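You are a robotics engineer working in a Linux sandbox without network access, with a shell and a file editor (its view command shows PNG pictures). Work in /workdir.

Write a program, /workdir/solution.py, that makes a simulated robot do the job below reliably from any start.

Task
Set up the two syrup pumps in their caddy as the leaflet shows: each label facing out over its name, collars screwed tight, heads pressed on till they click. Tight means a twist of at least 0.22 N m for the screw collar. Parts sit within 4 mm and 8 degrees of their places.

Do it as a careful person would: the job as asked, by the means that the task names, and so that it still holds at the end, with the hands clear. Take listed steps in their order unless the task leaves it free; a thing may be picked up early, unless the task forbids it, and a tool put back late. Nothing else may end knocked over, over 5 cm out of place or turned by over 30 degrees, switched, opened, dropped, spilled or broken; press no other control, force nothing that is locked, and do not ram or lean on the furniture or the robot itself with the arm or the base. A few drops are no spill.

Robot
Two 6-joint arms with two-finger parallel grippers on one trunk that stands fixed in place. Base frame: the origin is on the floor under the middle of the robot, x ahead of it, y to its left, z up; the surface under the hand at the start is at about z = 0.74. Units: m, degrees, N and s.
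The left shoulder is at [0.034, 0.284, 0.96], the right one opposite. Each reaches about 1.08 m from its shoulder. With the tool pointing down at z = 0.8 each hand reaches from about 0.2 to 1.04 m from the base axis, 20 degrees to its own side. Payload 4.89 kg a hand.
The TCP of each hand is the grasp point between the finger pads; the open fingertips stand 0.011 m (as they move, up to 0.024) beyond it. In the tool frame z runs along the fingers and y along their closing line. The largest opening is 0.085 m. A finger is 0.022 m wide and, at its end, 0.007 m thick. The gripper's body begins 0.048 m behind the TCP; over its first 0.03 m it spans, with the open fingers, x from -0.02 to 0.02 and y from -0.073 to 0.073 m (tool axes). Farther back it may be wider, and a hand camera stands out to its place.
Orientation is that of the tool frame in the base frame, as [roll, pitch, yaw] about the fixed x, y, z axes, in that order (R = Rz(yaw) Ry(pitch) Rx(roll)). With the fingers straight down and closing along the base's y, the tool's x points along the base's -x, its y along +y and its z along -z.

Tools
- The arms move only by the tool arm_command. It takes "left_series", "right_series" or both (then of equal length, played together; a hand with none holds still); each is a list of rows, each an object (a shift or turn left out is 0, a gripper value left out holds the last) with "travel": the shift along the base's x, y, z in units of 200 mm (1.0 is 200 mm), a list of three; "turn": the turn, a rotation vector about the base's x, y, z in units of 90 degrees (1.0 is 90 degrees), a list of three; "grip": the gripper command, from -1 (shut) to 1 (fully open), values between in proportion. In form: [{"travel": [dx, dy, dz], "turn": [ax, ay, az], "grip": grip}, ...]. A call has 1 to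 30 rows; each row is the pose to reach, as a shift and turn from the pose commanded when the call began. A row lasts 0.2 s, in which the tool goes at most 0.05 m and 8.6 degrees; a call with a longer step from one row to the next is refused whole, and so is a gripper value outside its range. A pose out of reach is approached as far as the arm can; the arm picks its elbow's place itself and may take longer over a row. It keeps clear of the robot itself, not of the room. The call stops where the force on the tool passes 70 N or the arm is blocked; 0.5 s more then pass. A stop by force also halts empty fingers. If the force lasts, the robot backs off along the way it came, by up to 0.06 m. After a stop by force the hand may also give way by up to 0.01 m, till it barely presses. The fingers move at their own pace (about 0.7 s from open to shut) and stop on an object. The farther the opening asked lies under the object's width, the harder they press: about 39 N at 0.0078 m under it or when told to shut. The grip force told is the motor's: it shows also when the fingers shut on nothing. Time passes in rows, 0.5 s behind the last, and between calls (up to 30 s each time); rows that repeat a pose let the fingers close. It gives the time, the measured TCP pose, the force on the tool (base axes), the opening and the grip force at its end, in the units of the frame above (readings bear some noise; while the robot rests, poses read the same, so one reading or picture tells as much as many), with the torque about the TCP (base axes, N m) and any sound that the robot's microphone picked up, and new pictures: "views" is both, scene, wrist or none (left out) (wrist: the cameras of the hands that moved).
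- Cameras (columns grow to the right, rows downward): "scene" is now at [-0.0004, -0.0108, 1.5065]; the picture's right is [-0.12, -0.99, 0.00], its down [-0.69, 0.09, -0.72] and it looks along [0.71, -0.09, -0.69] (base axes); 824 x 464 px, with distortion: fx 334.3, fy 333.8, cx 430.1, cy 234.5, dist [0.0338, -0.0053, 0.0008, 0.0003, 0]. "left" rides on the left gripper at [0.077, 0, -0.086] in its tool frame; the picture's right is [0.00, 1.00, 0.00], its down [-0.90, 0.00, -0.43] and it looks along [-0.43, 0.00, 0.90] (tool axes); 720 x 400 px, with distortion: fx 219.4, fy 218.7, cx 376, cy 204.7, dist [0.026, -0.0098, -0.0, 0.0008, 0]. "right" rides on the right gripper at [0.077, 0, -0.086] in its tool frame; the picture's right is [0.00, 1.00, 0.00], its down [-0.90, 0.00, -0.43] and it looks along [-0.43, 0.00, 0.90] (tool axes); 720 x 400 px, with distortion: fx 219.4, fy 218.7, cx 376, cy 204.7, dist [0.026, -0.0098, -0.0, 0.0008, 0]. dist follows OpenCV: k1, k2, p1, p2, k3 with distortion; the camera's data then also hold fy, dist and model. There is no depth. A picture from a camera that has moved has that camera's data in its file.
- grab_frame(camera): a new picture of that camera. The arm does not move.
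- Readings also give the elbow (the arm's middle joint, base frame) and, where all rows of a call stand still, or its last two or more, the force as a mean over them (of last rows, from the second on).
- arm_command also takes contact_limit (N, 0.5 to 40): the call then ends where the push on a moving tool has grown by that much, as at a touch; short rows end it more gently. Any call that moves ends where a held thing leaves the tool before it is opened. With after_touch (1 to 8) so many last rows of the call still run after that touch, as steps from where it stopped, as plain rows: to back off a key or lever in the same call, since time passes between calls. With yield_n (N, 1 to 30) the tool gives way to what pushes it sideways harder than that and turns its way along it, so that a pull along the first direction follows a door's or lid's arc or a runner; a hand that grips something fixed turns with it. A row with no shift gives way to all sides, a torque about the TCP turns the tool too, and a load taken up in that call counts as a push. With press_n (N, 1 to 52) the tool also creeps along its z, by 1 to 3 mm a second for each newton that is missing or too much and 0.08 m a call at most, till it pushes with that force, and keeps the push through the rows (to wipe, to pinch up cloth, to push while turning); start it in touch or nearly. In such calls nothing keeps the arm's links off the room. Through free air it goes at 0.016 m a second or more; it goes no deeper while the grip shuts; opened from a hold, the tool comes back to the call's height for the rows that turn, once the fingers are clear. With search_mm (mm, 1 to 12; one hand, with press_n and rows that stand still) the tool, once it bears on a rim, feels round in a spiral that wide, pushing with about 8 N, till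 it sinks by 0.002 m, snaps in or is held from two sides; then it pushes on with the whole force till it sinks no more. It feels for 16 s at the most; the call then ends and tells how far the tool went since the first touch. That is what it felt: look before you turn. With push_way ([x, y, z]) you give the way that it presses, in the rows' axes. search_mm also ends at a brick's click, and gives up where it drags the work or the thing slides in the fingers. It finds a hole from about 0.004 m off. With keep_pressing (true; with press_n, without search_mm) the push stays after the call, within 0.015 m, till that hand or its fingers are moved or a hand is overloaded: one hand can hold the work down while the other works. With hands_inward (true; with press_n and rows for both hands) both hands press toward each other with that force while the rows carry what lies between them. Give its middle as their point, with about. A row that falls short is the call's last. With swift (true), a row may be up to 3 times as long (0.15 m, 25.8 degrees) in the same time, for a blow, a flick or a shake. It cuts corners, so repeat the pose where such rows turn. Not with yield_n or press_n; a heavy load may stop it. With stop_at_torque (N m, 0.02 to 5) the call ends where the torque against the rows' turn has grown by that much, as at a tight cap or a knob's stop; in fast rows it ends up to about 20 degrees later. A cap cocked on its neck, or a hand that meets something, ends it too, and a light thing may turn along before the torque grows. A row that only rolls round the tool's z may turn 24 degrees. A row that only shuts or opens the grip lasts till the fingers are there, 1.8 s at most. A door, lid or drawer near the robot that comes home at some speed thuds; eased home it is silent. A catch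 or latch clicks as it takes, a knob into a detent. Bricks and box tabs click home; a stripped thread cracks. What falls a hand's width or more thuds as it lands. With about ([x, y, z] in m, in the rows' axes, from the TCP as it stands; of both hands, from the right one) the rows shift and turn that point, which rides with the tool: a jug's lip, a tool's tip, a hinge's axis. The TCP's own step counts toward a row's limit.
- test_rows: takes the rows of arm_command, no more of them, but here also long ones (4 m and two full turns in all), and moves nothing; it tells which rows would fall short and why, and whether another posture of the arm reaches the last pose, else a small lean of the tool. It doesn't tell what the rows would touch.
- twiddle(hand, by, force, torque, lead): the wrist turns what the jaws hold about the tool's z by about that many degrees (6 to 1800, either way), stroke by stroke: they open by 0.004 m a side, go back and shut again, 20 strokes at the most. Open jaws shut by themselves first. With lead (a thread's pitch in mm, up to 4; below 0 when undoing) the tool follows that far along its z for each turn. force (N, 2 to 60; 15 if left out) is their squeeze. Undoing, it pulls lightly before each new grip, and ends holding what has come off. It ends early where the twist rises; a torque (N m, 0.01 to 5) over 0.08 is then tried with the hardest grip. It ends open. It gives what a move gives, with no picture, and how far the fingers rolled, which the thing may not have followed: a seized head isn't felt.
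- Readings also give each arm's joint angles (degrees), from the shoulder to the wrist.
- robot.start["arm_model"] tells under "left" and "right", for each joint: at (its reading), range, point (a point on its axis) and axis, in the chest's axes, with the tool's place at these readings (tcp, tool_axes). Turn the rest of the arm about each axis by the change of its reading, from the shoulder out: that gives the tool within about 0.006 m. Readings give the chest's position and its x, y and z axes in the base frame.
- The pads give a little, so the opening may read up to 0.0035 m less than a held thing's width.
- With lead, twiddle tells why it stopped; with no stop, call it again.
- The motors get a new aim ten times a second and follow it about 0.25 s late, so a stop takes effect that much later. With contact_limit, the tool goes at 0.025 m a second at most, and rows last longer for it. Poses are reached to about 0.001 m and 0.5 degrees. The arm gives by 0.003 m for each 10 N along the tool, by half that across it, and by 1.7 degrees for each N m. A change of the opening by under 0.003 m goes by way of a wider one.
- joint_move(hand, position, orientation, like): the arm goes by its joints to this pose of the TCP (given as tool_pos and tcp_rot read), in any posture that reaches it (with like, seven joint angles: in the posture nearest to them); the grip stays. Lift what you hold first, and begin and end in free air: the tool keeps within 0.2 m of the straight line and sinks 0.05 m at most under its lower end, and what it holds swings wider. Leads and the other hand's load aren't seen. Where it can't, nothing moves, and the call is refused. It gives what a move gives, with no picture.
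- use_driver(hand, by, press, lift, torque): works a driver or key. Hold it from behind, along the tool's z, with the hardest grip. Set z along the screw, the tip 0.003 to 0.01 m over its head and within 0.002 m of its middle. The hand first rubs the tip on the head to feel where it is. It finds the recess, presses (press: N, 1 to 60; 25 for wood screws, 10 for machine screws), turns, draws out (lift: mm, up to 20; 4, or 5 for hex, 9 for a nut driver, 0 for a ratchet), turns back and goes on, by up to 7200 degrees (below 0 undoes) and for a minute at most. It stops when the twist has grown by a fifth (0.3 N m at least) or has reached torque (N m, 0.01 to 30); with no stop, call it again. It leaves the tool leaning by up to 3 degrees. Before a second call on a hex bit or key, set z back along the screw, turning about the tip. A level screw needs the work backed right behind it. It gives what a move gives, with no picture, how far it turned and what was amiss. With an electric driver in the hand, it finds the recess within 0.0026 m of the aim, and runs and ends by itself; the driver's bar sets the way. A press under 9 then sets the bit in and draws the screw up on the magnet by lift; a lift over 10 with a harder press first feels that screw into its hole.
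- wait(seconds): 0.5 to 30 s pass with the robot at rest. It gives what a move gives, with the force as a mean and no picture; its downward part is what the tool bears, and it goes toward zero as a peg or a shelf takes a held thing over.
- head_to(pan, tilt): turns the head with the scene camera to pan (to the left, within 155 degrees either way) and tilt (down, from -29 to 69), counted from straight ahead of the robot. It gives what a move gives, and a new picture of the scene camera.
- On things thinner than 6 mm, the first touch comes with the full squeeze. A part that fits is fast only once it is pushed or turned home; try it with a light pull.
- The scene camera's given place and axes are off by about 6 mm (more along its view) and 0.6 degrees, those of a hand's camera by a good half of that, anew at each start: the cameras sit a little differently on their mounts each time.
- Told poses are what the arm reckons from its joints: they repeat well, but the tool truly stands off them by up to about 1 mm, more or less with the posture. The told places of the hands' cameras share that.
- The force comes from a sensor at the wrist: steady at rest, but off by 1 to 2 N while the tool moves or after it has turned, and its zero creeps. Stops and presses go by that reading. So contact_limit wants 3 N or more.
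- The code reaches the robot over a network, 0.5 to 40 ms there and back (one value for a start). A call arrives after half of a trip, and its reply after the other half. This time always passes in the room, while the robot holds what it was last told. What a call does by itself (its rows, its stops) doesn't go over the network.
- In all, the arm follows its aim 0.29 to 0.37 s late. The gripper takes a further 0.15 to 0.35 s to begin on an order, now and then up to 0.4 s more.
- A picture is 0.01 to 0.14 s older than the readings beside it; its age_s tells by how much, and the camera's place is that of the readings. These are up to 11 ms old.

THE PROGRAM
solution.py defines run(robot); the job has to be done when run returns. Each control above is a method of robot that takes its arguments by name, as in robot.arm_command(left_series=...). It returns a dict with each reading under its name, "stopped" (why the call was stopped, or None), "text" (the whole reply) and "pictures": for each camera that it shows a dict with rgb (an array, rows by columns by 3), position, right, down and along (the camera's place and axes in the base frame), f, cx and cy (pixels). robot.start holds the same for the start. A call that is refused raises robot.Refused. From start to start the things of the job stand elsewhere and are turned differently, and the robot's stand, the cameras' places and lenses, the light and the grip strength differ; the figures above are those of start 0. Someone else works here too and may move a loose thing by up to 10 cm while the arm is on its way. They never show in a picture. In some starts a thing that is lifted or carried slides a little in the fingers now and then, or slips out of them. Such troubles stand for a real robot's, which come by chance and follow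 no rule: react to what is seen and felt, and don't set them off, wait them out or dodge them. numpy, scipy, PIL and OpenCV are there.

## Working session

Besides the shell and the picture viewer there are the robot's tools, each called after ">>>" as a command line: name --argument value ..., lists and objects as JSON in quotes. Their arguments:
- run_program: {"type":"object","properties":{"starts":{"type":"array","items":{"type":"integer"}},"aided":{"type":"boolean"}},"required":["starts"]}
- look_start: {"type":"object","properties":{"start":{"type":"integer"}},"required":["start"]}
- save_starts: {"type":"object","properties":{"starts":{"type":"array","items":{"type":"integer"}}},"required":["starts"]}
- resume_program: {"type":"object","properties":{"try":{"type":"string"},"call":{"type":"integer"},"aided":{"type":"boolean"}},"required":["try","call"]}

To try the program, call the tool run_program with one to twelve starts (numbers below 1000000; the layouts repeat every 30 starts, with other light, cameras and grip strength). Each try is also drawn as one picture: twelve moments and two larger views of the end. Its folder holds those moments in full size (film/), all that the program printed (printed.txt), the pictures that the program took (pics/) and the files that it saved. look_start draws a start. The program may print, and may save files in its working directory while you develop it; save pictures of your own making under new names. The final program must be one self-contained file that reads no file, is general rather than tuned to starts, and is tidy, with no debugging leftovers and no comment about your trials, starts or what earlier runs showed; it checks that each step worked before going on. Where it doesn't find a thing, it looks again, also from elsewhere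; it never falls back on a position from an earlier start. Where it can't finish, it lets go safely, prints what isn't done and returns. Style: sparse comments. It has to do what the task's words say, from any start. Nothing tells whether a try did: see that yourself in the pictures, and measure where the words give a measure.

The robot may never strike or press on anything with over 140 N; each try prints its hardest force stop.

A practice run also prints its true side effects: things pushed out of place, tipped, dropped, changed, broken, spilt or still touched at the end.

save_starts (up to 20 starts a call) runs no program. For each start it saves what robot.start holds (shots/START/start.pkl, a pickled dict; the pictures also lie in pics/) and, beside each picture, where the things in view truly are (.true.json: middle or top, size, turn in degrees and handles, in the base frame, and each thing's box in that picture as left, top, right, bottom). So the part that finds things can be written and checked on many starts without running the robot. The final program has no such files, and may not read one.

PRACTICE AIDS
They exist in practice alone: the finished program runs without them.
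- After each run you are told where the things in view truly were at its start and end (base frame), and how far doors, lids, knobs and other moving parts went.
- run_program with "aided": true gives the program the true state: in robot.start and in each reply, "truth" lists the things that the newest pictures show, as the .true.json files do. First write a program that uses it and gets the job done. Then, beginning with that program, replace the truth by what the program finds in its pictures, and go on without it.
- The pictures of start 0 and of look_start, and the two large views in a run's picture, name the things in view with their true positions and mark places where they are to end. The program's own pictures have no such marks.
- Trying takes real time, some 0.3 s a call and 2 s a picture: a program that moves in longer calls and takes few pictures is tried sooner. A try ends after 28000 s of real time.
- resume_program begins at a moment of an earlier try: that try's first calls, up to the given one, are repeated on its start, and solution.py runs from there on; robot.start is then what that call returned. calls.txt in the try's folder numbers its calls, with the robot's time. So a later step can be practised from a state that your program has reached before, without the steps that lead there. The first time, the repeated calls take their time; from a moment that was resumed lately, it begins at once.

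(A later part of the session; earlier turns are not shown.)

>>> run_program --starts '[0,1,2,3,4,5,6,7,8,9,10,11]' --aided true

```text
start 0: the program ran to its end; ended at 50 s after 18 calls; force stops 0; side effects: none; picture: runs/011_start0/film.png
truly, at the start (base frame, m): syrup caddy middle [0.853, -0.049, 0.762], turned -78.0 degrees; drip catcher middle [0.734, -0.336, 0.748], turned -3.0 degrees; lime syrup bottle middle [0.992, -0.167, 0.806], turned 23.0 degrees; pump barrel middle [0.809, 0.098, 0.753], turned -25.0 degrees; pump plunger middle [0.732, 0.15, 0.792], turned -78.0 degrees; mango syrup bottle middle [0.739, -0.437, 0.806], turned -13.0 degrees; pump barrel middle [0.645, -0.098, 0.75], turned -153.0 degrees; pump plunger middle [0.672, 0.136, 0.792], turned -78.0 degrees; screw collar middle [0.979, -0.342, 0.756], turned -91.0 degrees; pump head middle [0.672, -0.001, 0.752], turned 107.0 degrees; screw collar middle [0.791, -0.194, 0.756], turned 99.0 degrees; pump head middle [0.85, -0.258, 0.752], turned 175.0 degrees; coffee press middle [0.705, -0.525, 0.757], turned -90.0 degrees; drying stand middle [0.763, 0.156, 0.803], turned -78.0 degrees; blue brewing cup middle [0.82, -0.525, 0.77], turned -90.0 degrees
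truly, at the end (base frame, m): syrup caddy middle [0.853, -0.049, 0.762], turned -78.0 degrees; drip catcher middle [0.734, -0.336, 0.748], turned -3.0 degrees; lime syrup bottle middle [0.992, -0.167, 0.806], turned 23.0 degrees; pump barrel middle [0.809, 0.098, 0.753], turned -25.0 degrees; pump plunger middle [0.732, 0.15, 0.792], turned -78.0 degrees; mango syrup bottle middle [0.739, -0.437, 0.806], turned -13.0 degrees; pump barrel middle [0.645, -0.098, 0.75], turned -153.0 degrees; pump plunger middle [0.672, 0.136, 0.792], turned -78.0 degrees; screw collar middle [0.979, -0.342, 0.756], turned -91.0 degrees; pump head middle [0.672, -0.001, 0.752], turned 107.0 degrees; screw collar middle [0.791, -0.194, 0.756], turned 99.0 degrees; pump head middle [0.85, -0.258, 0.752], turned 175.0 degrees
truly, parts that move: brown carton right bottom flap turns from 90 (shut) to 0 (open) degrees: -0 at the start, -0 to -0 on the way, -0 at the end; brown carton back bottom flap turns from 90 (shut) to 0 (open) degrees: 0 at the start, 0 to 0 on the way, 0 at the end; brown carton right top flap turns from 90 (shut) to 0 (open) degrees: -0 at the start, -0 to -0 on the way, -0 at the end; brown carton right wall turns from 90 (shut) to 0 (open) degrees: 2 at the start, 2 to 2 on the way, 2 at the end

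start 1: the program ran to its end; ended at 49 s after 18 calls; force stops 0; side effects: none; picture: runs/011_start1/film.png
truly, at the start (base frame, m): syrup caddy middle [0.806, 0.049, 0.762], turned 13.0 degrees; drip catcher middle [0.84, -0.112, 0.748], turned -177.0 degrees; lime syrup bottle middle [0.864, -0.196, 0.806], turned 173.0 degrees; pump barrel middle [0.614, 0.238, 0.753], turned -94.0 degrees; pump plunger middle [0.726, 0.212, 0.792], turned -83.0 degrees; mango syrup bottle middle [0.592, -0.162, 0.806], turned -149.0 degrees; pump barrel middle [0.583, -0.023, 0.75], turned 79.0 degrees; pump plunger middle [0.664, 0.205, 0.792], turned -83.0 degrees; screw collar middle [0.651, -0.003, 0.756], turned 103.0 degrees; pump head middle [0.641, -0.269, 0.752], turned 18.0 degrees; screw collar middle [0.754, -0.242, 0.756], turned 22.0 degrees; pump head middle [0.876, -0.31, 0.752], turned -137.0 degrees; drying stand middle [0.756, 0.216, 0.803], turned -83.0 degrees; red tape gun middle [0.724, 0.419, 0.769], turned 10.0 degrees; coffee press middle [0.605, -0.475, 0.757], turned -90.0 degrees; blue brewing cup middle [0.72, -0.475, 0.77], turned -90.0 degrees
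truly, at the end (base frame, m): syrup caddy middle [0.806, 0.049, 0.762], turned 13.0 degrees; drip catcher middle [0.84, -0.112, 0.748], turned -177.0 degrees; lime syrup bottle middle [0.864, -0.196, 0.806], turned 173.0 degrees; pump barrel middle [0.614, 0.238, 0.753], turned -94.0 degrees; pump plunger middle [0.726, 0.212, 0.792], turned -83.0 degrees; mango syrup bottle middle [0.592, -0.162, 0.806], turned -149.0 degrees; pump barrel middle [0.583, -0.023, 0.75], turned 79.0 degrees; pump plunger middle [0.664, 0.205, 0.792], turned -83.0 degrees; screw collar middle [0.651, -0.003, 0.756], turned 103.0 degrees; pump head middle [0.641, -0.269, 0.752], turned 18.0 degrees; screw collar middle [0.754, -0.242, 0.756], turned 22.0 degrees; pump head middle [0.876, -0.31, 0.752], turned -137.0 degrees; red filter lid middle [0.61, -0.57, 0.753], turned -90.0 degrees; coffee press middle [0.605, -0.475, 0.757], turned -90.0 degrees; brown carton back bottom flap middle [0.606, 0.65, 0.751], turned to 0.0 degrees (shut 90.0, open 0.0); brown carton right bottom flap middle [0.61, 0.62, 0.744], turned to -0.0 degrees (shut 90.0, open 0.0)
truly, parts that move: brown carton back bottom flap turns from 90 (shut) to 0 (open) degrees: 0 at the start, 0 to 0 on the way, 0 at the end; brown carton right bottom flap turns from 90 (shut) to 0 (open) degrees: -0 at the start, -0 to -0 on the way, -0 at the end; brown carton right top flap turns from 90 (shut) to 0 (open) degrees: -0 at the start, -0 to -0 on the way, -0 at the end; brown carton right wall turns from 90 (shut) to 0 (open) degrees: 2 at the start, 2 to 2 on the way, 2 at the end

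start 2: the program ran to its end; ended at 50 s after 18 calls; force stops 0; side effects: none; picture: runs/011_start2/film.png
truly, at the start (base frame, m): syrup caddy middle [0.837, -0.023, 0.762], turned 38.0 degrees; drip catcher middle [0.623, -0.038, 0.748], turned -83.0 degrees; lime syrup bottle middle [0.85, -0.23, 0.806], turned -11.0 degrees; pump barrel middle [0.61, 0.096, 0.761], turned 171.0 degrees; pump plunger middle [0.71, 0.189, 0.792], turned -86.0 degrees; mango syrup bottle middle [0.84, -0.375, 0.806], turned -175.0 degrees; pump barrel middle [0.537, 0.127, 0.75], turned -15.0 degrees; pump plunger middle [0.648, 0.185, 0.792], turned -86.0 degrees; screw collar middle [0.681, -0.18, 0.756], turned 120.0 degrees; pump head middle [0.943, -0.297, 0.752], turned -179.0 degrees; screw collar middle [0.647, -0.316, 0.756], turned -78.0 degrees; pump head middle [0.572, -0.302, 0.752], turned 145.0 degrees; red tape gun middle [0.724, 0.369, 0.769], turned 10.0 degrees; drying stand middle [0.741, 0.192, 0.803], turned -86.0 degrees; brown carton right wall middle [0.7, 0.57, 0.744], turned to 2.0 degrees (shut 90.0, open 0.0); brown carton right bottom flap middle [0.61, 0.57, 0.744], turned to -0.0 degrees (shut 90.0, open 0.0)
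truly, at the end (base frame, m): syrup caddy middle [0.837, -0.023, 0.762], turned 38.0 degrees; drip catcher middle [0.623, -0.038, 0.748], turned -83.0 degrees; lime syrup bottle middle [0.85, -0.23, 0.806], turned -11.0 degrees; pump barrel middle [0.61, 0.096, 0.761], turned 171.0 degrees; pump plunger middle [0.71, 0.189, 0.792], turned -86.0 degrees; mango syrup bottle middle [0.84, -0.375, 0.806], turned -175.0 degrees; pump barrel middle [0.537, 0.127, 0.75], turned -15.0 degrees; pump plunger middle [0.648, 0.185, 0.792], turned -86.0 degrees; screw collar middle [0.681, -0.18, 0.756], turned 120.0 degrees; pump head middle [0.943, -0.297, 0.752], turned -179.0 degrees; screw collar middle [0.647, -0.316, 0.756], turned -78.0 degrees; pump head middle [0.572, -0.302, 0.752], turned 145.0 degrees; coffee press middle [0.605, -0.525, 0.757], turned -90.0 degrees; brown carton back bottom flap middle [0.606, 0.6, 0.751], turned to 0.0 degrees (shut 90.0, open 0.0); brown carton right bottom flap middle [0.61, 0.57, 0.744], turned to -0.0 degrees (shut 90.0, open 0.0); red filter lid middle [0.61, -0.62, 0.753], turned -90.0 degrees
truly, parts that move: brown carton right wall turns from 90 (shut) to 0 (open) degrees: 2 at the start, 2 to 2 on the way, 2 at the end; brown carton right bottom flap turns from 90 (shut) to 0 (open) degrees: -0 at the start, -0 to -0 on the way, -0 at the end; brown carton back bottom flap turns from 90 (shut) to 0 (open) degrees: 0 at the start, 0 to 0 on the way, 0 at the end; brown carton front bottom flap turns from 90 (shut) to 0 (open) degrees: 0 at the start, 0 to 0 on the way, 0 at the end; brown carton right top flap turns from 90 (shut) to 0 (open) degrees: -0 at the start, -0 to -0 on the way, -0 at the end; brown carton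 back top flap turns from 90 (shut) to 0 (open) degrees: 0 at the start, 0 to 0 on the way, 0 at the end

start 3: the program ran to its end; ended at 51 s after 18 calls; force stops 0; side effects: none; picture: runs/011_start3/film.png
truly, at the start (base frame, m): syrup caddy middle [0.859, 0.039, 0.762], turned 151.0 degrees; drip catcher middle [0.652, 0.123, 0.748], turned -41.0 degrees; lime syrup bottle middle [0.813, -0.128, 0.806], turned -100.0 degrees; pump barrel middle [0.925, 0.299, 0.753], turned 136.0 degrees; pump plunger middle [0.847, 0.257, 0.792], turned -98.0 degrees; mango syrup bottle middle [0.697, -0.221, 0.806], turned -62.0 degrees; pump barrel middle [0.852, 0.299, 0.753], turned 139.0 degrees; pump plunger middle [0.785, 0.265, 0.792], turned -98.0 degrees; screw collar middle [0.588, -0.248, 0.756], turned -72.0 degrees; pump head middle [0.744, -0.315, 0.752], turned 86.0 degrees; screw collar middle [0.903, -0.246, 0.756], turned 100.0 degrees; pump head middle [0.826, -0.284, 0.752], turned 7.0 degrees; red tape gun middle [0.774, 0.469, 0.769], turned 10.0 degrees; drying stand middle [0.878, 0.253, 0.803], turned -98.0 degrees; coffee press middle [0.655, -0.425, 0.757], turned -90.0 degrees
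truly, at the end (base frame, m): syrup caddy middle [0.859, 0.039, 0.762], turned 151.0 degrees; drip catcher middle [0.652, 0.123, 0.748], turned -41.0 degrees; lime syrup bottle middle [0.813, -0.128, 0.806], turned -100.0 degrees; pump barrel middle [0.925, 0.299, 0.753], turned 136.0 degrees; pump plunger middle [0.847, 0.257, 0.792], turned -98.0 degrees; mango syrup bottle middle [0.697, -0.221, 0.806], turned -62.0 degrees; pump barrel middle [0.852, 0.299, 0.753], turned 139.0 degrees; pump plunger middle [0.785, 0.265, 0.792], turned -98.0 degrees; screw collar middle [0.588, -0.248, 0.756], turned -72.0 degrees; pump head middle [0.744, -0.315, 0.752], turned 86.0 degrees; screw collar middle [0.903, -0.246, 0.756], turned 100.0 degrees; pump head middle [0.826, -0.284, 0.752], turned 7.0 degrees; red filter lid middle [0.66, -0.52, 0.753], turned -90.0 degrees; gold filter saucer middle [0.675, -0.629, 0.751], turned -82.0 degrees; coffee press middle [0.655, -0.425, 0.757], turned -90.0 degrees; brown carton right bottom flap middle [0.66, 0.67, 0.744], turned to -0.0 degrees (shut 90.0, open 0.0)
truly, parts that move: brown carton right bottom flap turns from 90 (shut) to 0 (open) degrees: -0 at the start, -0 to -0 on the way, -0 at the end; brown carton back bottom flap turns from 90 (shut) to 0 (open) degrees: 0 at the start, 0 to 0 on the way, 0 at the end; brown carton right top flap turns from 90 (shut) to 0 (open) degrees: -0 at the start, -0 to -0 on the way, -0 at the end; brown carton right wall turns from 90 (shut) to 0 (open) degrees: 2 at the start, 2 to 2 on the way, 2 at the end

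start 4: the program ran to its end; ended at 51 s after 18 calls; force stops 0; side effects: none; picture: runs/011_start4/film.png
truly, at the start (base frame, m): syrup caddy middle [0.881, 0.033, 0.762], turned 86.0 degrees; drip catcher middle [0.652, 0.019, 0.748], turned 84.0 degrees; lime syrup bottle middle [0.642, -0.256, 0.806], turned 97.0 degrees; pump barrel middle [0.936, 0.293, 0.75], turned -123.0 degrees; pump plunger middle [0.725, 0.293, 0.792], turned -91.0 degrees; mango syrup bottle middle [0.865, -0.201, 0.806], turned -118.0 degrees; pump barrel middle [0.636, 0.221, 0.75], turned -61.0 degrees; pump plunger middle [0.663, 0.294, 0.792], turned -91.0 degrees; screw collar middle [0.723, -0.234, 0.756], turned 85.0 degrees; pump head middle [0.752, -0.156, 0.752], turned -114.0 degrees; screw collar middle [0.974, -0.28, 0.756], turned -128.0 degrees; pump head middle [0.647, -0.16, 0.752], turned 121.0 degrees; drying stand middle [0.756, 0.292, 0.803], turned -91.0 degrees; coffee press middle [0.655, -0.425, 0.757], turned -90.0 degrees; blue brewing cup middle [0.77, -0.425, 0.77], turned -90.0 degrees
truly, at the end (base frame, m): syrup caddy middle [0.881, 0.033, 0.762], turned 86.0 degrees; drip catcher middle [0.652, 0.019, 0.748], turned 84.0 degrees; lime syrup bottle middle [0.642, -0.256, 0.806], turned 97.0 degrees; pump barrel middle [0.936, 0.293, 0.75], turned -123.0 degrees; pump plunger middle [0.725, 0.293, 0.792], turned -91.0 degrees; mango syrup bottle middle [0.865, -0.201, 0.806], turned -118.0 degrees; pump barrel middle [0.636, 0.221, 0.75], turned -61.0 degrees; pump plunger middle [0.663, 0.294, 0.792], turned -91.0 degrees; screw collar middle [0.723, -0.234, 0.756], turned 85.0 degrees; pump head middle [0.752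, -0.156, 0.752], turned -114.0 degrees; screw collar middle [0.974, -0.28, 0.756], turned -128.0 degrees; pump head middle [0.647, -0.16, 0.752], turned 121.0 degrees; red filter lid middle [0.66, -0.52, 0.753], turned -90.0 degrees; gold filter saucer middle [0.675, -0.629, 0.751], turned -82.0 degrees; coffee press middle [0.655, -0.425, 0.757], turned -90.0 degrees; brown carton right bottom flap middle [0.66, 0.67, 0.744], turned to -0.0 degrees (shut 90.0, open 0.0)
truly, parts that move: brown carton right bottom flap turns from 90 (shut) to 0 (open) degrees: -0 at the start, -0 to -0 on the way, -0 at the end; brown carton back bottom flap turns from 90 (shut) to 0 (open) degrees: 0 at the start, 0 to 0 on the way, 0 at the end; brown carton right top flap turns from 90 (shut) to 0 (open) degrees: -0 at the start, -0 to -0 on the way, -0 at the end; brown carton right wall turns from 90 (shut) to 0 (open) degrees: 2 at the start, 2 to 2 on the way, 2 at the end

start 5: the program ran to its end; ended at 51 s after 18 calls; force stops 0; side effects: none; picture: runs/011_start5/film.png
truly, at the start (base frame, m): syrup caddy middle [0.793, -0.057, 0.762], turned -19.0 degrees; drip catcher middle [0.592, -0.118, 0.748], turned -93.0 degrees; lime syrup bottle middle [0.786, -0.258, 0.806], turned -81.0 degrees; pump barrel middle [0.842, 0.172, 0.753], turned -61.0 degrees; pump plunger middle [0.773, 0.125, 0.792], turned -102.0 degrees; mango syrup bottle middle [0.768, -0.385, 0.806], turned -177.0 degrees; pump barrel middle [0.661, 0.166, 0.75], turned 174.0 degrees; pump plunger middle [0.712, 0.138, 0.792], turned -102.0 degrees; screw collar middle [0.897, -0.364, 0.756], turned -126.0 degrees; pump head middle [0.585, -0.254, 0.752],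 turned 54.0 degrees; screw collar middle [0.669, -0.241, 0.756], turned -9.0 degrees; pump head middle [0.616, -0.381, 0.752], turned 33.0 degrees; blue brewing cup middle [0.72, -0.525, 0.77], turned -90.0 degrees; coffee press middle [0.605, -0.525, 0.757], turned -90.0 degrees; coffee glass middle [0.84, -0.525, 0.783], turned -90.0 degrees; red tape gun middle [0.724, 0.369, 0.769], turned 10.0 degrees
truly, at the end (base frame, m): syrup caddy middle [0.793, -0.057, 0.762], turned -19.0 degrees; drip catcher middle [0.592, -0.118, 0.748], turned -93.0 degrees; lime syrup bottle middle [0.786, -0.258, 0.806], turned -81.0 degrees; pump barrel middle [0.842, 0.172, 0.753], turned -61.0 degrees; pump plunger middle [0.773, 0.125, 0.792], turned -102.0 degrees; mango syrup bottle middle [0.768, -0.385, 0.806], turned -177.0 degrees; pump barrel middle [0.661, 0.166, 0.75], turned 174.0 degrees; pump plunger middle [0.712, 0.138, 0.792], turned -102.0 degrees; screw collar middle [0.897, -0.364, 0.756], turned -126.0 degrees; pump head middle [0.585, -0.254, 0.752], turned 54.0 degrees; screw collar middle [0.669, -0.241, 0.756], turned -9.0 degrees; pump head middle [0.616, -0.381, 0.752], turned 33.0 degrees; coffee press middle [0.605, -0.525, 0.757], turned -90.0 degrees; brown carton back bottom flap middle [0.606, 0.6, 0.751], turned to 0.0 degrees (shut 90.0, open 0.0); brown carton right bottom flap middle [0.61, 0.57, 0.744], turned to -0.0 degrees (shut 90.0, open 0.0); red filter lid middle [0.61, -0.62, 0.753], turned -90.0 degrees
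truly, parts that move: brown carton back bottom flap turns from 90 (shut) to 0 (open) degrees: 0 at the start, 0 to 0 on the way, 0 at the end; brown carton right bottom flap turns from 90 (shut) to 0 (open) degrees: -0 at the start, -0 to -0 on the way, -0 at the end; brown carton front bottom flap turns from 90 (shut) to 0 (open) degrees: 0 at the start, 0 to 0 on the way, 0 at the end; brown carton right wall turns from 90 (shut) to 0 (open) degrees: 2 at the start, 2 to 2 on the way, 2 at the end; brown carton right top flap turns from 90 (shut) to 0 (open) degrees: -0 at the start, -0 to -0 on the way, -0 at the end; brown carton back top flap turns from 90 (shut) to 0 (open) degrees: 0 at the start, 0 to 0 on the way, 0 at the end

start 6: the program ran to its end; ended at 50 s after 18 calls; force stops 0; side effects: none; picture: runs/011_start6/film.png
truly, at the start (base frame, m): syrup caddy middle [0.803, -0.085, 0.762], turned -62.0 degrees; drip catcher middle [0.645, -0.302, 0.748], turned -134.0 degrees; lime syrup bottle middle [0.787, -0.362, 0.806], turned -108.0 degrees; pump barrel middle [0.561, -0.138, 0.75], turned 125.0 degrees; pump plunger middle [0.707, 0.119, 0.792], turned -72.0 degrees; mango syrup bottle middle [0.795, -0.455, 0.806], turned -57.0 degrees; pump barrel middle [0.71, 0.22, 0.75], turned -112.0 degrees; pump plunger middle [0.648, 0.1, 0.792], turned -72.0 degrees; screw collar middle [0.51, -0.313, 0.756], turned -99.0 degrees; pump head middle [0.518, -0.42, 0.752], turned -156.0 degrees; screw collar middle [0.861, -0.307, 0.756], turned -90.0 degrees; pump head middle [0.639, -0.433, 0.752], turned 10.0 degrees; blue brewing cup middle [0.67, -0.575, 0.77], turned -90.0 degrees; coffee glass middle [0.79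, -0.575, 0.783], turned -90.0 degrees; coffee press middle [0.555, -0.575, 0.757], turned -90.0 degrees; drying stand middle [0.736, 0.129, 0.803], turned -72.0 degrees
truly, at the end (base frame, m): syrup caddy middle [0.803, -0.085, 0.762], turned -62.0 degrees; drip catcher middle [0.645, -0.302, 0.748], turned -134.0 degrees; lime syrup bottle middle [0.787, -0.362, 0.806], turned -108.0 degrees; pump barrel middle [0.561, -0.138, 0.75], turned 125.0 degrees; pump plunger middle [0.707, 0.119, 0.792], turned -72.0 degrees; mango syrup bottle middle [0.795, -0.455, 0.806], turned -57.0 degrees; pump barrel middle [0.71, 0.22, 0.75], turned -112.0 degrees; pump plunger middle [0.648, 0.1, 0.792], turned -72.0 degrees; screw collar middle [0.51, -0.313, 0.756], turned -99.0 degrees; pump head middle [0.518, -0.42, 0.752], turned -156.0 degrees; screw collar middle [0.861, -0.307, 0.756], turned -90.0 degrees; pump head middle [0.639, -0.433, 0.752], turned 10.0 degrees; brown carton back bottom flap middle [0.556, 0.55, 0.751], turned to 0.0 degrees (shut 90.0, open 0.0); coffee press middle [0.555, -0.575, 0.757], turned -90.0 degrees; brown carton right bottom flap middle [0.56, 0.52, 0.744], turned to -0.0 degrees (shut 90.0, open 0.0); red filter lid middle [0.56, -0.67, 0.753], turned -90.0 degrees
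truly, parts that move: brown carton back bottom flap turns from 90 (shut) to 0 (open) degrees: 0 at the start, 0 to 0 on the way, 0 at the end; brown carton right bottom flap turns from 90 (shut) to 0 (open) degrees: -0 at the start, -0 to -0 on the way, -0 at the end; brown carton front bottom flap turns from 90 (shut) to 0 (open) degrees: 0 at the start, 0 to 0 on the way, 0 at the end; brown carton right wall turns from 90 (shut) to 0 (open) degrees: 2 at the start, 2 to 2 on the way, 2 at the end; brown carton back top flap turns from 90 (shut) to 0 (open) degrees: 0 at the start, 0 to 0 on the way, 0 at the end; brown carton right top flap turns from 90 (shut) to 0 (open) degrees: -0 at the start, -0 to -0 on the way, -0 at the end

start 7: the program ran to its end; ended at 50 s after 18 calls; force stops 0; side effects: none; picture: runs/011_start7/film.png
truly, at the start (base frame, m): syrup caddy middle [0.762, 0.059, 0.762], turned 109.0 degrees; drip catcher middle [0.6, -0.029, 0.748], turned -78.0 degrees; lime syrup bottle middle [0.873, -0.144, 0.806], turned -170.0 degrees; pump barrel middle [0.61, 0.137, 0.75], turned -18.0 degrees; pump plunger middle [0.779, 0.222, 0.792], turned -90.0 degrees; mango syrup bottle middle [0.787, -0.166, 0.806], turned -165.0 degrees; pump barrel middle [0.823, 0.296, 0.75], turned -113.0 degrees; pump plunger middle [0.717, 0.222, 0.792], turned -90.0 degrees; screw collar middle [0.926, 0.124, 0.756], turned -59.0 degrees; pump head middle [0.692, -0.201, 0.752], turned 62.0 degrees; screw collar middle [0.912, -0.239, 0.756], turned -86.0 degrees; pump head middle [0.589, -0.176, 0.752], turned 23.0 degrees; coffee press middle [0.605, -0.425, 0.757], turned -90.0 degrees; blue brewing cup middle [0.72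, -0.425, 0.77], turned -90.0 degrees; coffee glass middle [0.84, -0.425, 0.783], turned -90.0 degrees; red filter lid middle [0.61, -0.52, 0.753], turned -90.0 degrees
truly, at the end (base frame, m): syrup caddy middle [0.762, 0.059, 0.762], turned 109.0 degrees; drip catcher middle [0.6, -0.029, 0.748], turned -78.0 degrees; lime syrup bottle middle [0.873, -0.144, 0.806], turned -170.0 degrees; pump barrel middle [0.61, 0.137, 0.75], turned -18.0 degrees; pump plunger middle [0.779, 0.222, 0.792], turned -90.0 degrees; mango syrup bottle middle [0.787, -0.166, 0.806], turned -165.0 degrees; pump barrel middle [0.823, 0.296, 0.75], turned -113.0 degrees; pump plunger middle [0.717, 0.222, 0.792], turned -90.0 degrees; screw collar middle [0.926, 0.124, 0.756], turned -59.0 degrees; pump head middle [0.692, -0.201, 0.752], turned 62.0 degrees; screw collar middle [0.912, -0.239, 0.756], turned -86.0 degrees; pump head middle [0.589, -0.176, 0.752], turned 23.0 degrees; red filter lid middle [0.61, -0.52, 0.753], turned -90.0 degrees; gold filter saucer middle [0.625, -0.629, 0.751], turned -82.0 degrees; coffee press middle [0.605, -0.425, 0.757], turned -90.0 degrees; brown carton right bottom flap middle [0.61, 0.67, 0.744], turned to -0.0 degrees (shut 90.0, open 0.0)
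truly, parts that move: brown carton right bottom flap turns from 90 (shut) to 0 (open) degrees: -0 at the start, -0 to -0 on the way, -0 at the end; brown carton back bottom flap turns from 90 (shut) to 0 (open) degrees: 0 at the start, 0 to 0 on the way, 0 at the end

start 8: the program ran to its end; ended at 50 s after 18 calls; force stops 0; side effects: none; picture: runs/011_start8/film.png
truly, at the start (base frame, m): syrup caddy middle [0.863, 0.071, 0.762], turned 1.0 degrees; drip catcher middle [0.651, 0.139, 0.748], turned -3.0 degrees; lime syrup bottle middle [0.713, -0.088, 0.806], turned 9.0 degrees; pump barrel middle [0.608, 0.263, 0.75], turned 171.0 degrees; pump plunger middle [0.77, 0.289, 0.792], turned -90.0 degrees; mango syrup bottle middle [0.889, -0.232, 0.806], turned 58.0 degrees; pump barrel middle [0.856, 0.404, 0.75], turned -63.0 degrees; pump plunger middle [0.708, 0.289, 0.792], turned -90.0 degrees; screw collar middle [0.715, -0.231, 0.756], turned 162.0 degrees; pump head middle [0.794, -0.204, 0.752], turned 153.0 degrees; screw collar middle [0.627, -0.176, 0.756], turned -54.0 degrees; pump head middle [0.882, -0.132, 0.752], turned -160.0 degrees; drying stand middle [0.801, 0.289, 0.803], turned -90.0 degrees; red tape gun middle [0.818, 0.545, 0.769], turned 4.0 degrees; coffee press middle [0.655, -0.375, 0.757], turned -90.0 degrees; blue brewing cup middle [0.77, -0.375, 0.77], turned -90.0 degrees
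truly, at the end (base frame, m): syrup caddy middle [0.863, 0.071, 0.762], turned 1.0 degrees; drip catcher middle [0.651, 0.139, 0.748], turned -3.0 degrees; lime syrup bottle middle [0.713, -0.088, 0.806], turned 9.0 degrees; pump barrel middle [0.608, 0.263, 0.75], turned 171.0 degrees; pump plunger middle [0.77, 0.289, 0.792], turned -90.0 degrees; mango syrup bottle middle [0.889, -0.232, 0.806], turned 58.0 degrees; pump barrel middle [0.856, 0.404, 0.75], turned -63.0 degrees; pump plunger middle [0.708, 0.289, 0.792], turned -90.0 degrees; screw collar middle [0.715, -0.231, 0.756], turned 162.0 degrees; pump head middle [0.794, -0.204, 0.752], turned 153.0 degrees; screw collar middle [0.627, -0.176, 0.756], turned -54.0 degrees; pump head middle [0.882, -0.132, 0.752], turned -160.0 degrees; gold filter saucer middle [0.675, -0.579, 0.751], turned -82.0 degrees; red filter lid middle [0.66, -0.47, 0.753], turned -90.0 degrees

start 9: the program ran to its end; ended at 51 s after 18 calls; force stops 0; side effects: none; picture: runs/011_start9/film.png
truly, at the start (base frame, m): syrup caddy middle [0.839, -0.03, 0.762], turned -90.0 degrees; drip catcher middle [0.669, 0.049, 0.748], turned -26.0 degrees; lime syrup bottle middle [0.927, -0.195, 0.806], turned 174.0 degrees; pump barrel middle [0.823, 0.259, 0.753], turned 155.0 degrees; pump plunger middle [0.764, 0.19, 0.792], turned -90.0 degrees; mango syrup bottle middle [0.801, -0.208, 0.806], turned 136.0 degrees; pump barrel middle [0.98, 0.114, 0.75], turned 45.0 degrees; pump plunger middle [0.702, 0.19, 0.792], turned -90.0 degrees; screw collar middle [0.949, 0.048, 0.756], turned 14.0 degrees; pump head middle [0.617, -0.39, 0.752], turned 16.0 degrees; screw collar middle [0.691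, -0.094, 0.756], turned 130.0 degrees; pump head middle [0.692, -0.175, 0.752], turned 86.0 degrees; drying stand middle [0.795, 0.19, 0.803], turned -90.0 degrees; red tape gun middle [0.774, 0.419, 0.769], turned 10.0 degrees; coffee press middle [0.655, -0.475, 0.757], turned -90.0 degrees; blue brewing cup middle [0.77, -0.475, 0.77], turned -90.0 degrees
truly, at the end (base frame, m): syrup caddy middle [0.839, -0.03, 0.762], turned -90.0 degrees; drip catcher middle [0.669, 0.049, 0.748], turned -26.0 degrees; lime syrup bottle middle [0.927, -0.195, 0.806], turned 174.0 degrees; pump barrel middle [0.823, 0.259, 0.753], turned 155.0 degrees; pump plunger middle [0.764, 0.19, 0.792], turned -90.0 degrees; mango syrup bottle middle [0.801, -0.208, 0.806], turned 136.0 degrees; pump barrel middle [0.98, 0.114, 0.75], turned 45.0 degrees; pump plunger middle [0.702, 0.19, 0.792], turned -90.0 degrees; screw collar middle [0.949, 0.048, 0.756], turned 14.0 degrees; pump head middle [0.617, -0.39, 0.752], turned 16.0 degrees; screw collar middle [0.691, -0.094, 0.756], turned 130.0 degrees; pump head middle [0.692, -0.175, 0.752], turned 86.0 degrees; red filter lid middle [0.66, -0.57, 0.753], turned -90.0 degrees; coffee press middle [0.655, -0.475, 0.757], turned -90.0 degrees; brown carton back bottom flap middle [0.656, 0.65, 0.751], turned to 0.0 degrees (shut 90.0, open 0.0); brown carton right bottom flap middle [0.66, 0.62, 0.744], turned to -0.0 degrees (shut 90.0, open 0.0)
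truly, parts that move: brown carton back bottom flap turns from 90 (shut) to 0 (open) degrees: 0 at the start, 0 to 0 on the way, 0 at the end; brown carton right bottom flap turns from 90 (shut) to 0 (open) degrees: -0 at the start, -0 to -0 on the way, -0 at the end; brown carton right top flap turns from 90 (shut) to 0 (open) degrees: -0 at the start, -0 to -0 on the way, -0 at the end; brown carton back top flap turns from 90 (shut) to 0 (open) degrees: 0 at the start, 0 to 0 on the way, 0 at the end; brown carton right wall turns from 90 (shut) to 0 (open) degrees: 2 at the start, 2 to 2 on the way, 2 at the end

start 10: the program ran to its end; ended at 52 s after 18 calls; force stops 0; side effects: none; picture: runs/011_start10/film.png
truly, at the start (base frame, m): syrup caddy middle [0.82, -0.049, 0.762], turned 29.0 degrees; drip catcher middle [0.613, -0.096, 0.748], turned -116.0 degrees; lime syrup bottle middle [0.7, -0.262, 0.806], turned -20.0 degrees; pump barrel middle [0.925, 0.246, 0.75], turned -27.0 degrees; pump plunger middle [0.69, 0.201, 0.792], turned -84.0 degrees; mango syrup bottle middle [0.932, -0.233, 0.806], turned -161.0 degrees; pump barrel middle [0.592, 0.23, 0.75], turned 162.0 degrees; pump plunger middle [0.628, 0.194, 0.792], turned -84.0 degrees; screw collar middle [0.692, -0.365, 0.756], turned 34.0 degrees; pump head middle [0.578, 0.059, 0.752], turned -162.0 degrees; screw collar middle [0.781, -0.206, 0.756], turned -100.0 degrees; pump head middle [0.594, -0.283, 0.752], turned 103.0 degrees; red tape gun middle [0.724, 0.419, 0.769], turned 10.0 degrees; drying stand middle [0.721, 0.204, 0.803], turned -84.0 degrees; brown carton right bottom flap middle [0.61, 0.62, 0.744], turned to -0.0 degrees (shut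 90.0, open 0.0); brown carton right wall middle [0.7, 0.62, 0.744], turned to 2.0 degrees (shut 90.0, open 0.0)
truly, at the end (base frame, m): syrup caddy middle [0.82, -0.049, 0.762], turned 29.0 degrees; drip catcher middle [0.613, -0.096, 0.748], turned -116.0 degrees; lime syrup bottle middle [0.7, -0.262, 0.806], turned -20.0 degrees; pump barrel middle [0.925, 0.246, 0.75], turned -27.0 degrees; pump plunger middle [0.69, 0.201, 0.792], turned -84.0 degrees; mango syrup bottle middle [0.932, -0.233, 0.806], turned -161.0 degrees; pump barrel middle [0.592, 0.23, 0.75], turned 162.0 degrees; pump plunger middle [0.628, 0.194, 0.792], turned -84.0 degrees; screw collar middle [0.692, -0.365, 0.756], turned 34.0 degrees; pump head middle [0.578, 0.059, 0.752], turned -162.0 degrees; screw collar middle [0.781, -0.206, 0.756], turned -100.0 degrees; pump head middle [0.594, -0.283, 0.752], turned 103.0 degrees; red filter lid middle [0.61, -0.57, 0.753], turned -90.0 degrees; coffee press middle [0.605, -0.475, 0.757], turned -90.0 degrees; brown carton back bottom flap middle [0.606, 0.65, 0.751], turned to 0.0 degrees (shut 90.0, open 0.0); brown carton right bottom flap middle [0.61, 0.62, 0.744], turned to -0.0 degrees (shut 90.0, open 0.0)
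truly, parts that move: brown carton right bottom flap turns from 90 (shut) to 0 (open) degrees: -0 at the start, -0 to -0 on the way, -0 at the end; brown carton right wall turns from 90 (shut) to 0 (open) degrees: 2 at the start, 2 to 2 on the way, 2 at the end; brown carton back bottom flap turns from 90 (shut) to 0 (open) degrees: 0 at the start, 0 to 0 on the way, 0 at the end; brown carton back top flap turns from 90 (shut) to 0 (open) degrees: 0 at the start, 0 to 0 on the way, 0 at the end; brown carton right top flap turns from 90 (shut) to 0 (open) degrees: -0 at the start, -0 to -0 on the way, -0 at the end

start 11: the program ran to its end; ended at 51 s after 18 calls; force stops 0; side effects: none; picture: runs/011_start11/film.png
truly, at the start (base frame, m): syrup caddy middle [0.775, -0.046, 0.762], turned 175.0 degrees; drip catcher middle [0.575, -0.094, 0.748], turned -116.0 degrees; lime syrup bottle middle [0.821, -0.338, 0.806], turned 37.0 degrees; pump barrel middle [0.839, 0.088, 0.753], turned 25.0 degrees; pump plunger middle [0.721, 0.163, 0.792], turned -90.0 degrees; mango syrup bottle middle [0.903, -0.233, 0.806], turned -152.0 degrees; pump barrel middle [0.543, 0.154, 0.75], turned 14.0 degrees; pump plunger middle [0.659, 0.164, 0.792], turned -90.0 degrees; screw collar middle [0.671, 0.078, 0.756], turned -160.0 degrees; pump head middle [0.609, -0.383, 0.752], turned 100.0 degrees; screw collar middle [0.907, -0.315, 0.756], turned -42.0 degrees; pump head middle [0.684, -0.196, 0.752], turned -6.0 degrees; red tape gun middle [0.724, 0.369, 0.769], turned 10.0 degrees; drying stand middle [0.752, 0.163, 0.803], turned -90.0 degrees; brown carton right wall middle [0.7, 0.57, 0.744], turned to 2.0 degrees (shut 90.0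, open 0.0); brown carton right top flap middle [0.79, 0.57, 0.744], turned to -0.0 degrees (shut 90.0, open 0.0)
truly, at the end (base frame, m): syrup caddy middle [0.775, -0.046, 0.762], turned 175.0 degrees; drip catcher middle [0.575, -0.094, 0.748], turned -116.0 degrees; lime syrup bottle middle [0.821, -0.338, 0.806], turned 37.0 degrees; pump barrel middle [0.839, 0.088, 0.753], turned 25.0 degrees; pump plunger middle [0.721, 0.163, 0.792], turned -90.0 degrees; mango syrup bottle middle [0.903, -0.233, 0.806], turned -152.0 degrees; pump barrel middle [0.543, 0.154, 0.75], turned 14.0 degrees; pump plunger middle [0.659, 0.164, 0.792], turned -90.0 degrees; screw collar middle [0.671, 0.078, 0.756], turned -160.0 degrees; pump head middle [0.609, -0.383, 0.752], turned 100.0 degrees; screw collar middle [0.907, -0.315, 0.756], turned -42.0 degrees; pump head middle [0.684, -0.196, 0.752], turned -6.0 degrees; coffee press middle [0.605, -0.525, 0.757], turned -90.0 degrees; brown carton back bottom flap middle [0.606, 0.6, 0.751], turned to 0.0 degrees (shut 90.0, open 0.0); brown carton right bottom flap middle [0.61, 0.57, 0.744], turned to -0.0 degrees (shut 90.0, open 0.0); red filter lid middle [0.61, -0.62, 0.753], turned -90.0 degrees
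truly, parts that move: brown carton right wall turns from 90 (shut) to 0 (open) degrees: 2 at the start, 2 to 2 on the way, 2 at the end; brown carton right top flap turns from 90 (shut) to 0 (open) degrees: -0 at the start, -0 to -0 on the way, -0 at the end; brown carton back bottom flap turns from 90 (shut) to 0 (open) degrees: 0 at the start, 0 to 0 on the way, 0 at the end; brown carton right bottom flap turns from 90 (shut) to 0 (open) degrees: -0 at the start, -0 to -0 on the way, -0 at the end; brown carton front bottom flap turns from 90 (shut) to 0 (open) degrees: 0 at the start, 0 to 0 on the way, 0 at the end; brown carton back top flap turns from 90 (shut) to 0 (open) degrees: 0 at the start, 0 to 0 on the way, 0 at the end
```

```bash
cd /workdir; ls -la runs/*11; ls runs
```

```text
total 9352
drwxr-xr-x  4 agent agent    4096 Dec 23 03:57 .
drwxr-xr-x 22 agent agent    4096 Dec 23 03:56 ..
-rw-r--r--  1 agent agent     382 Jan  1  1970 calls.txt
drwxr-xr-x  2 agent agent    4096 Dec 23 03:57 film
-rw-r--r--  1 agent agent 1268979 Jan  1  1970 film.png
-rw-r--r--  1 agent agent 8276916 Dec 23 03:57 log.pkl
drwxr-xr-x  2 agent agent    4096 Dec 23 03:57 pics
-rw-r--r--  1 agent agent       0 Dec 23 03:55 printed.txt
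-rw-r--r--  1 agent agent    6186 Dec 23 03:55 solution.py
003_start0
004_start0
005_start0
006_start0
007_start0
008_start0
009_start25
010_start0
011_start0
011_start1
011_start10
011_start11
011_start2
011_start3
011_start4
011_start5
011_start6
011_start7
011_start8
011_start9
```

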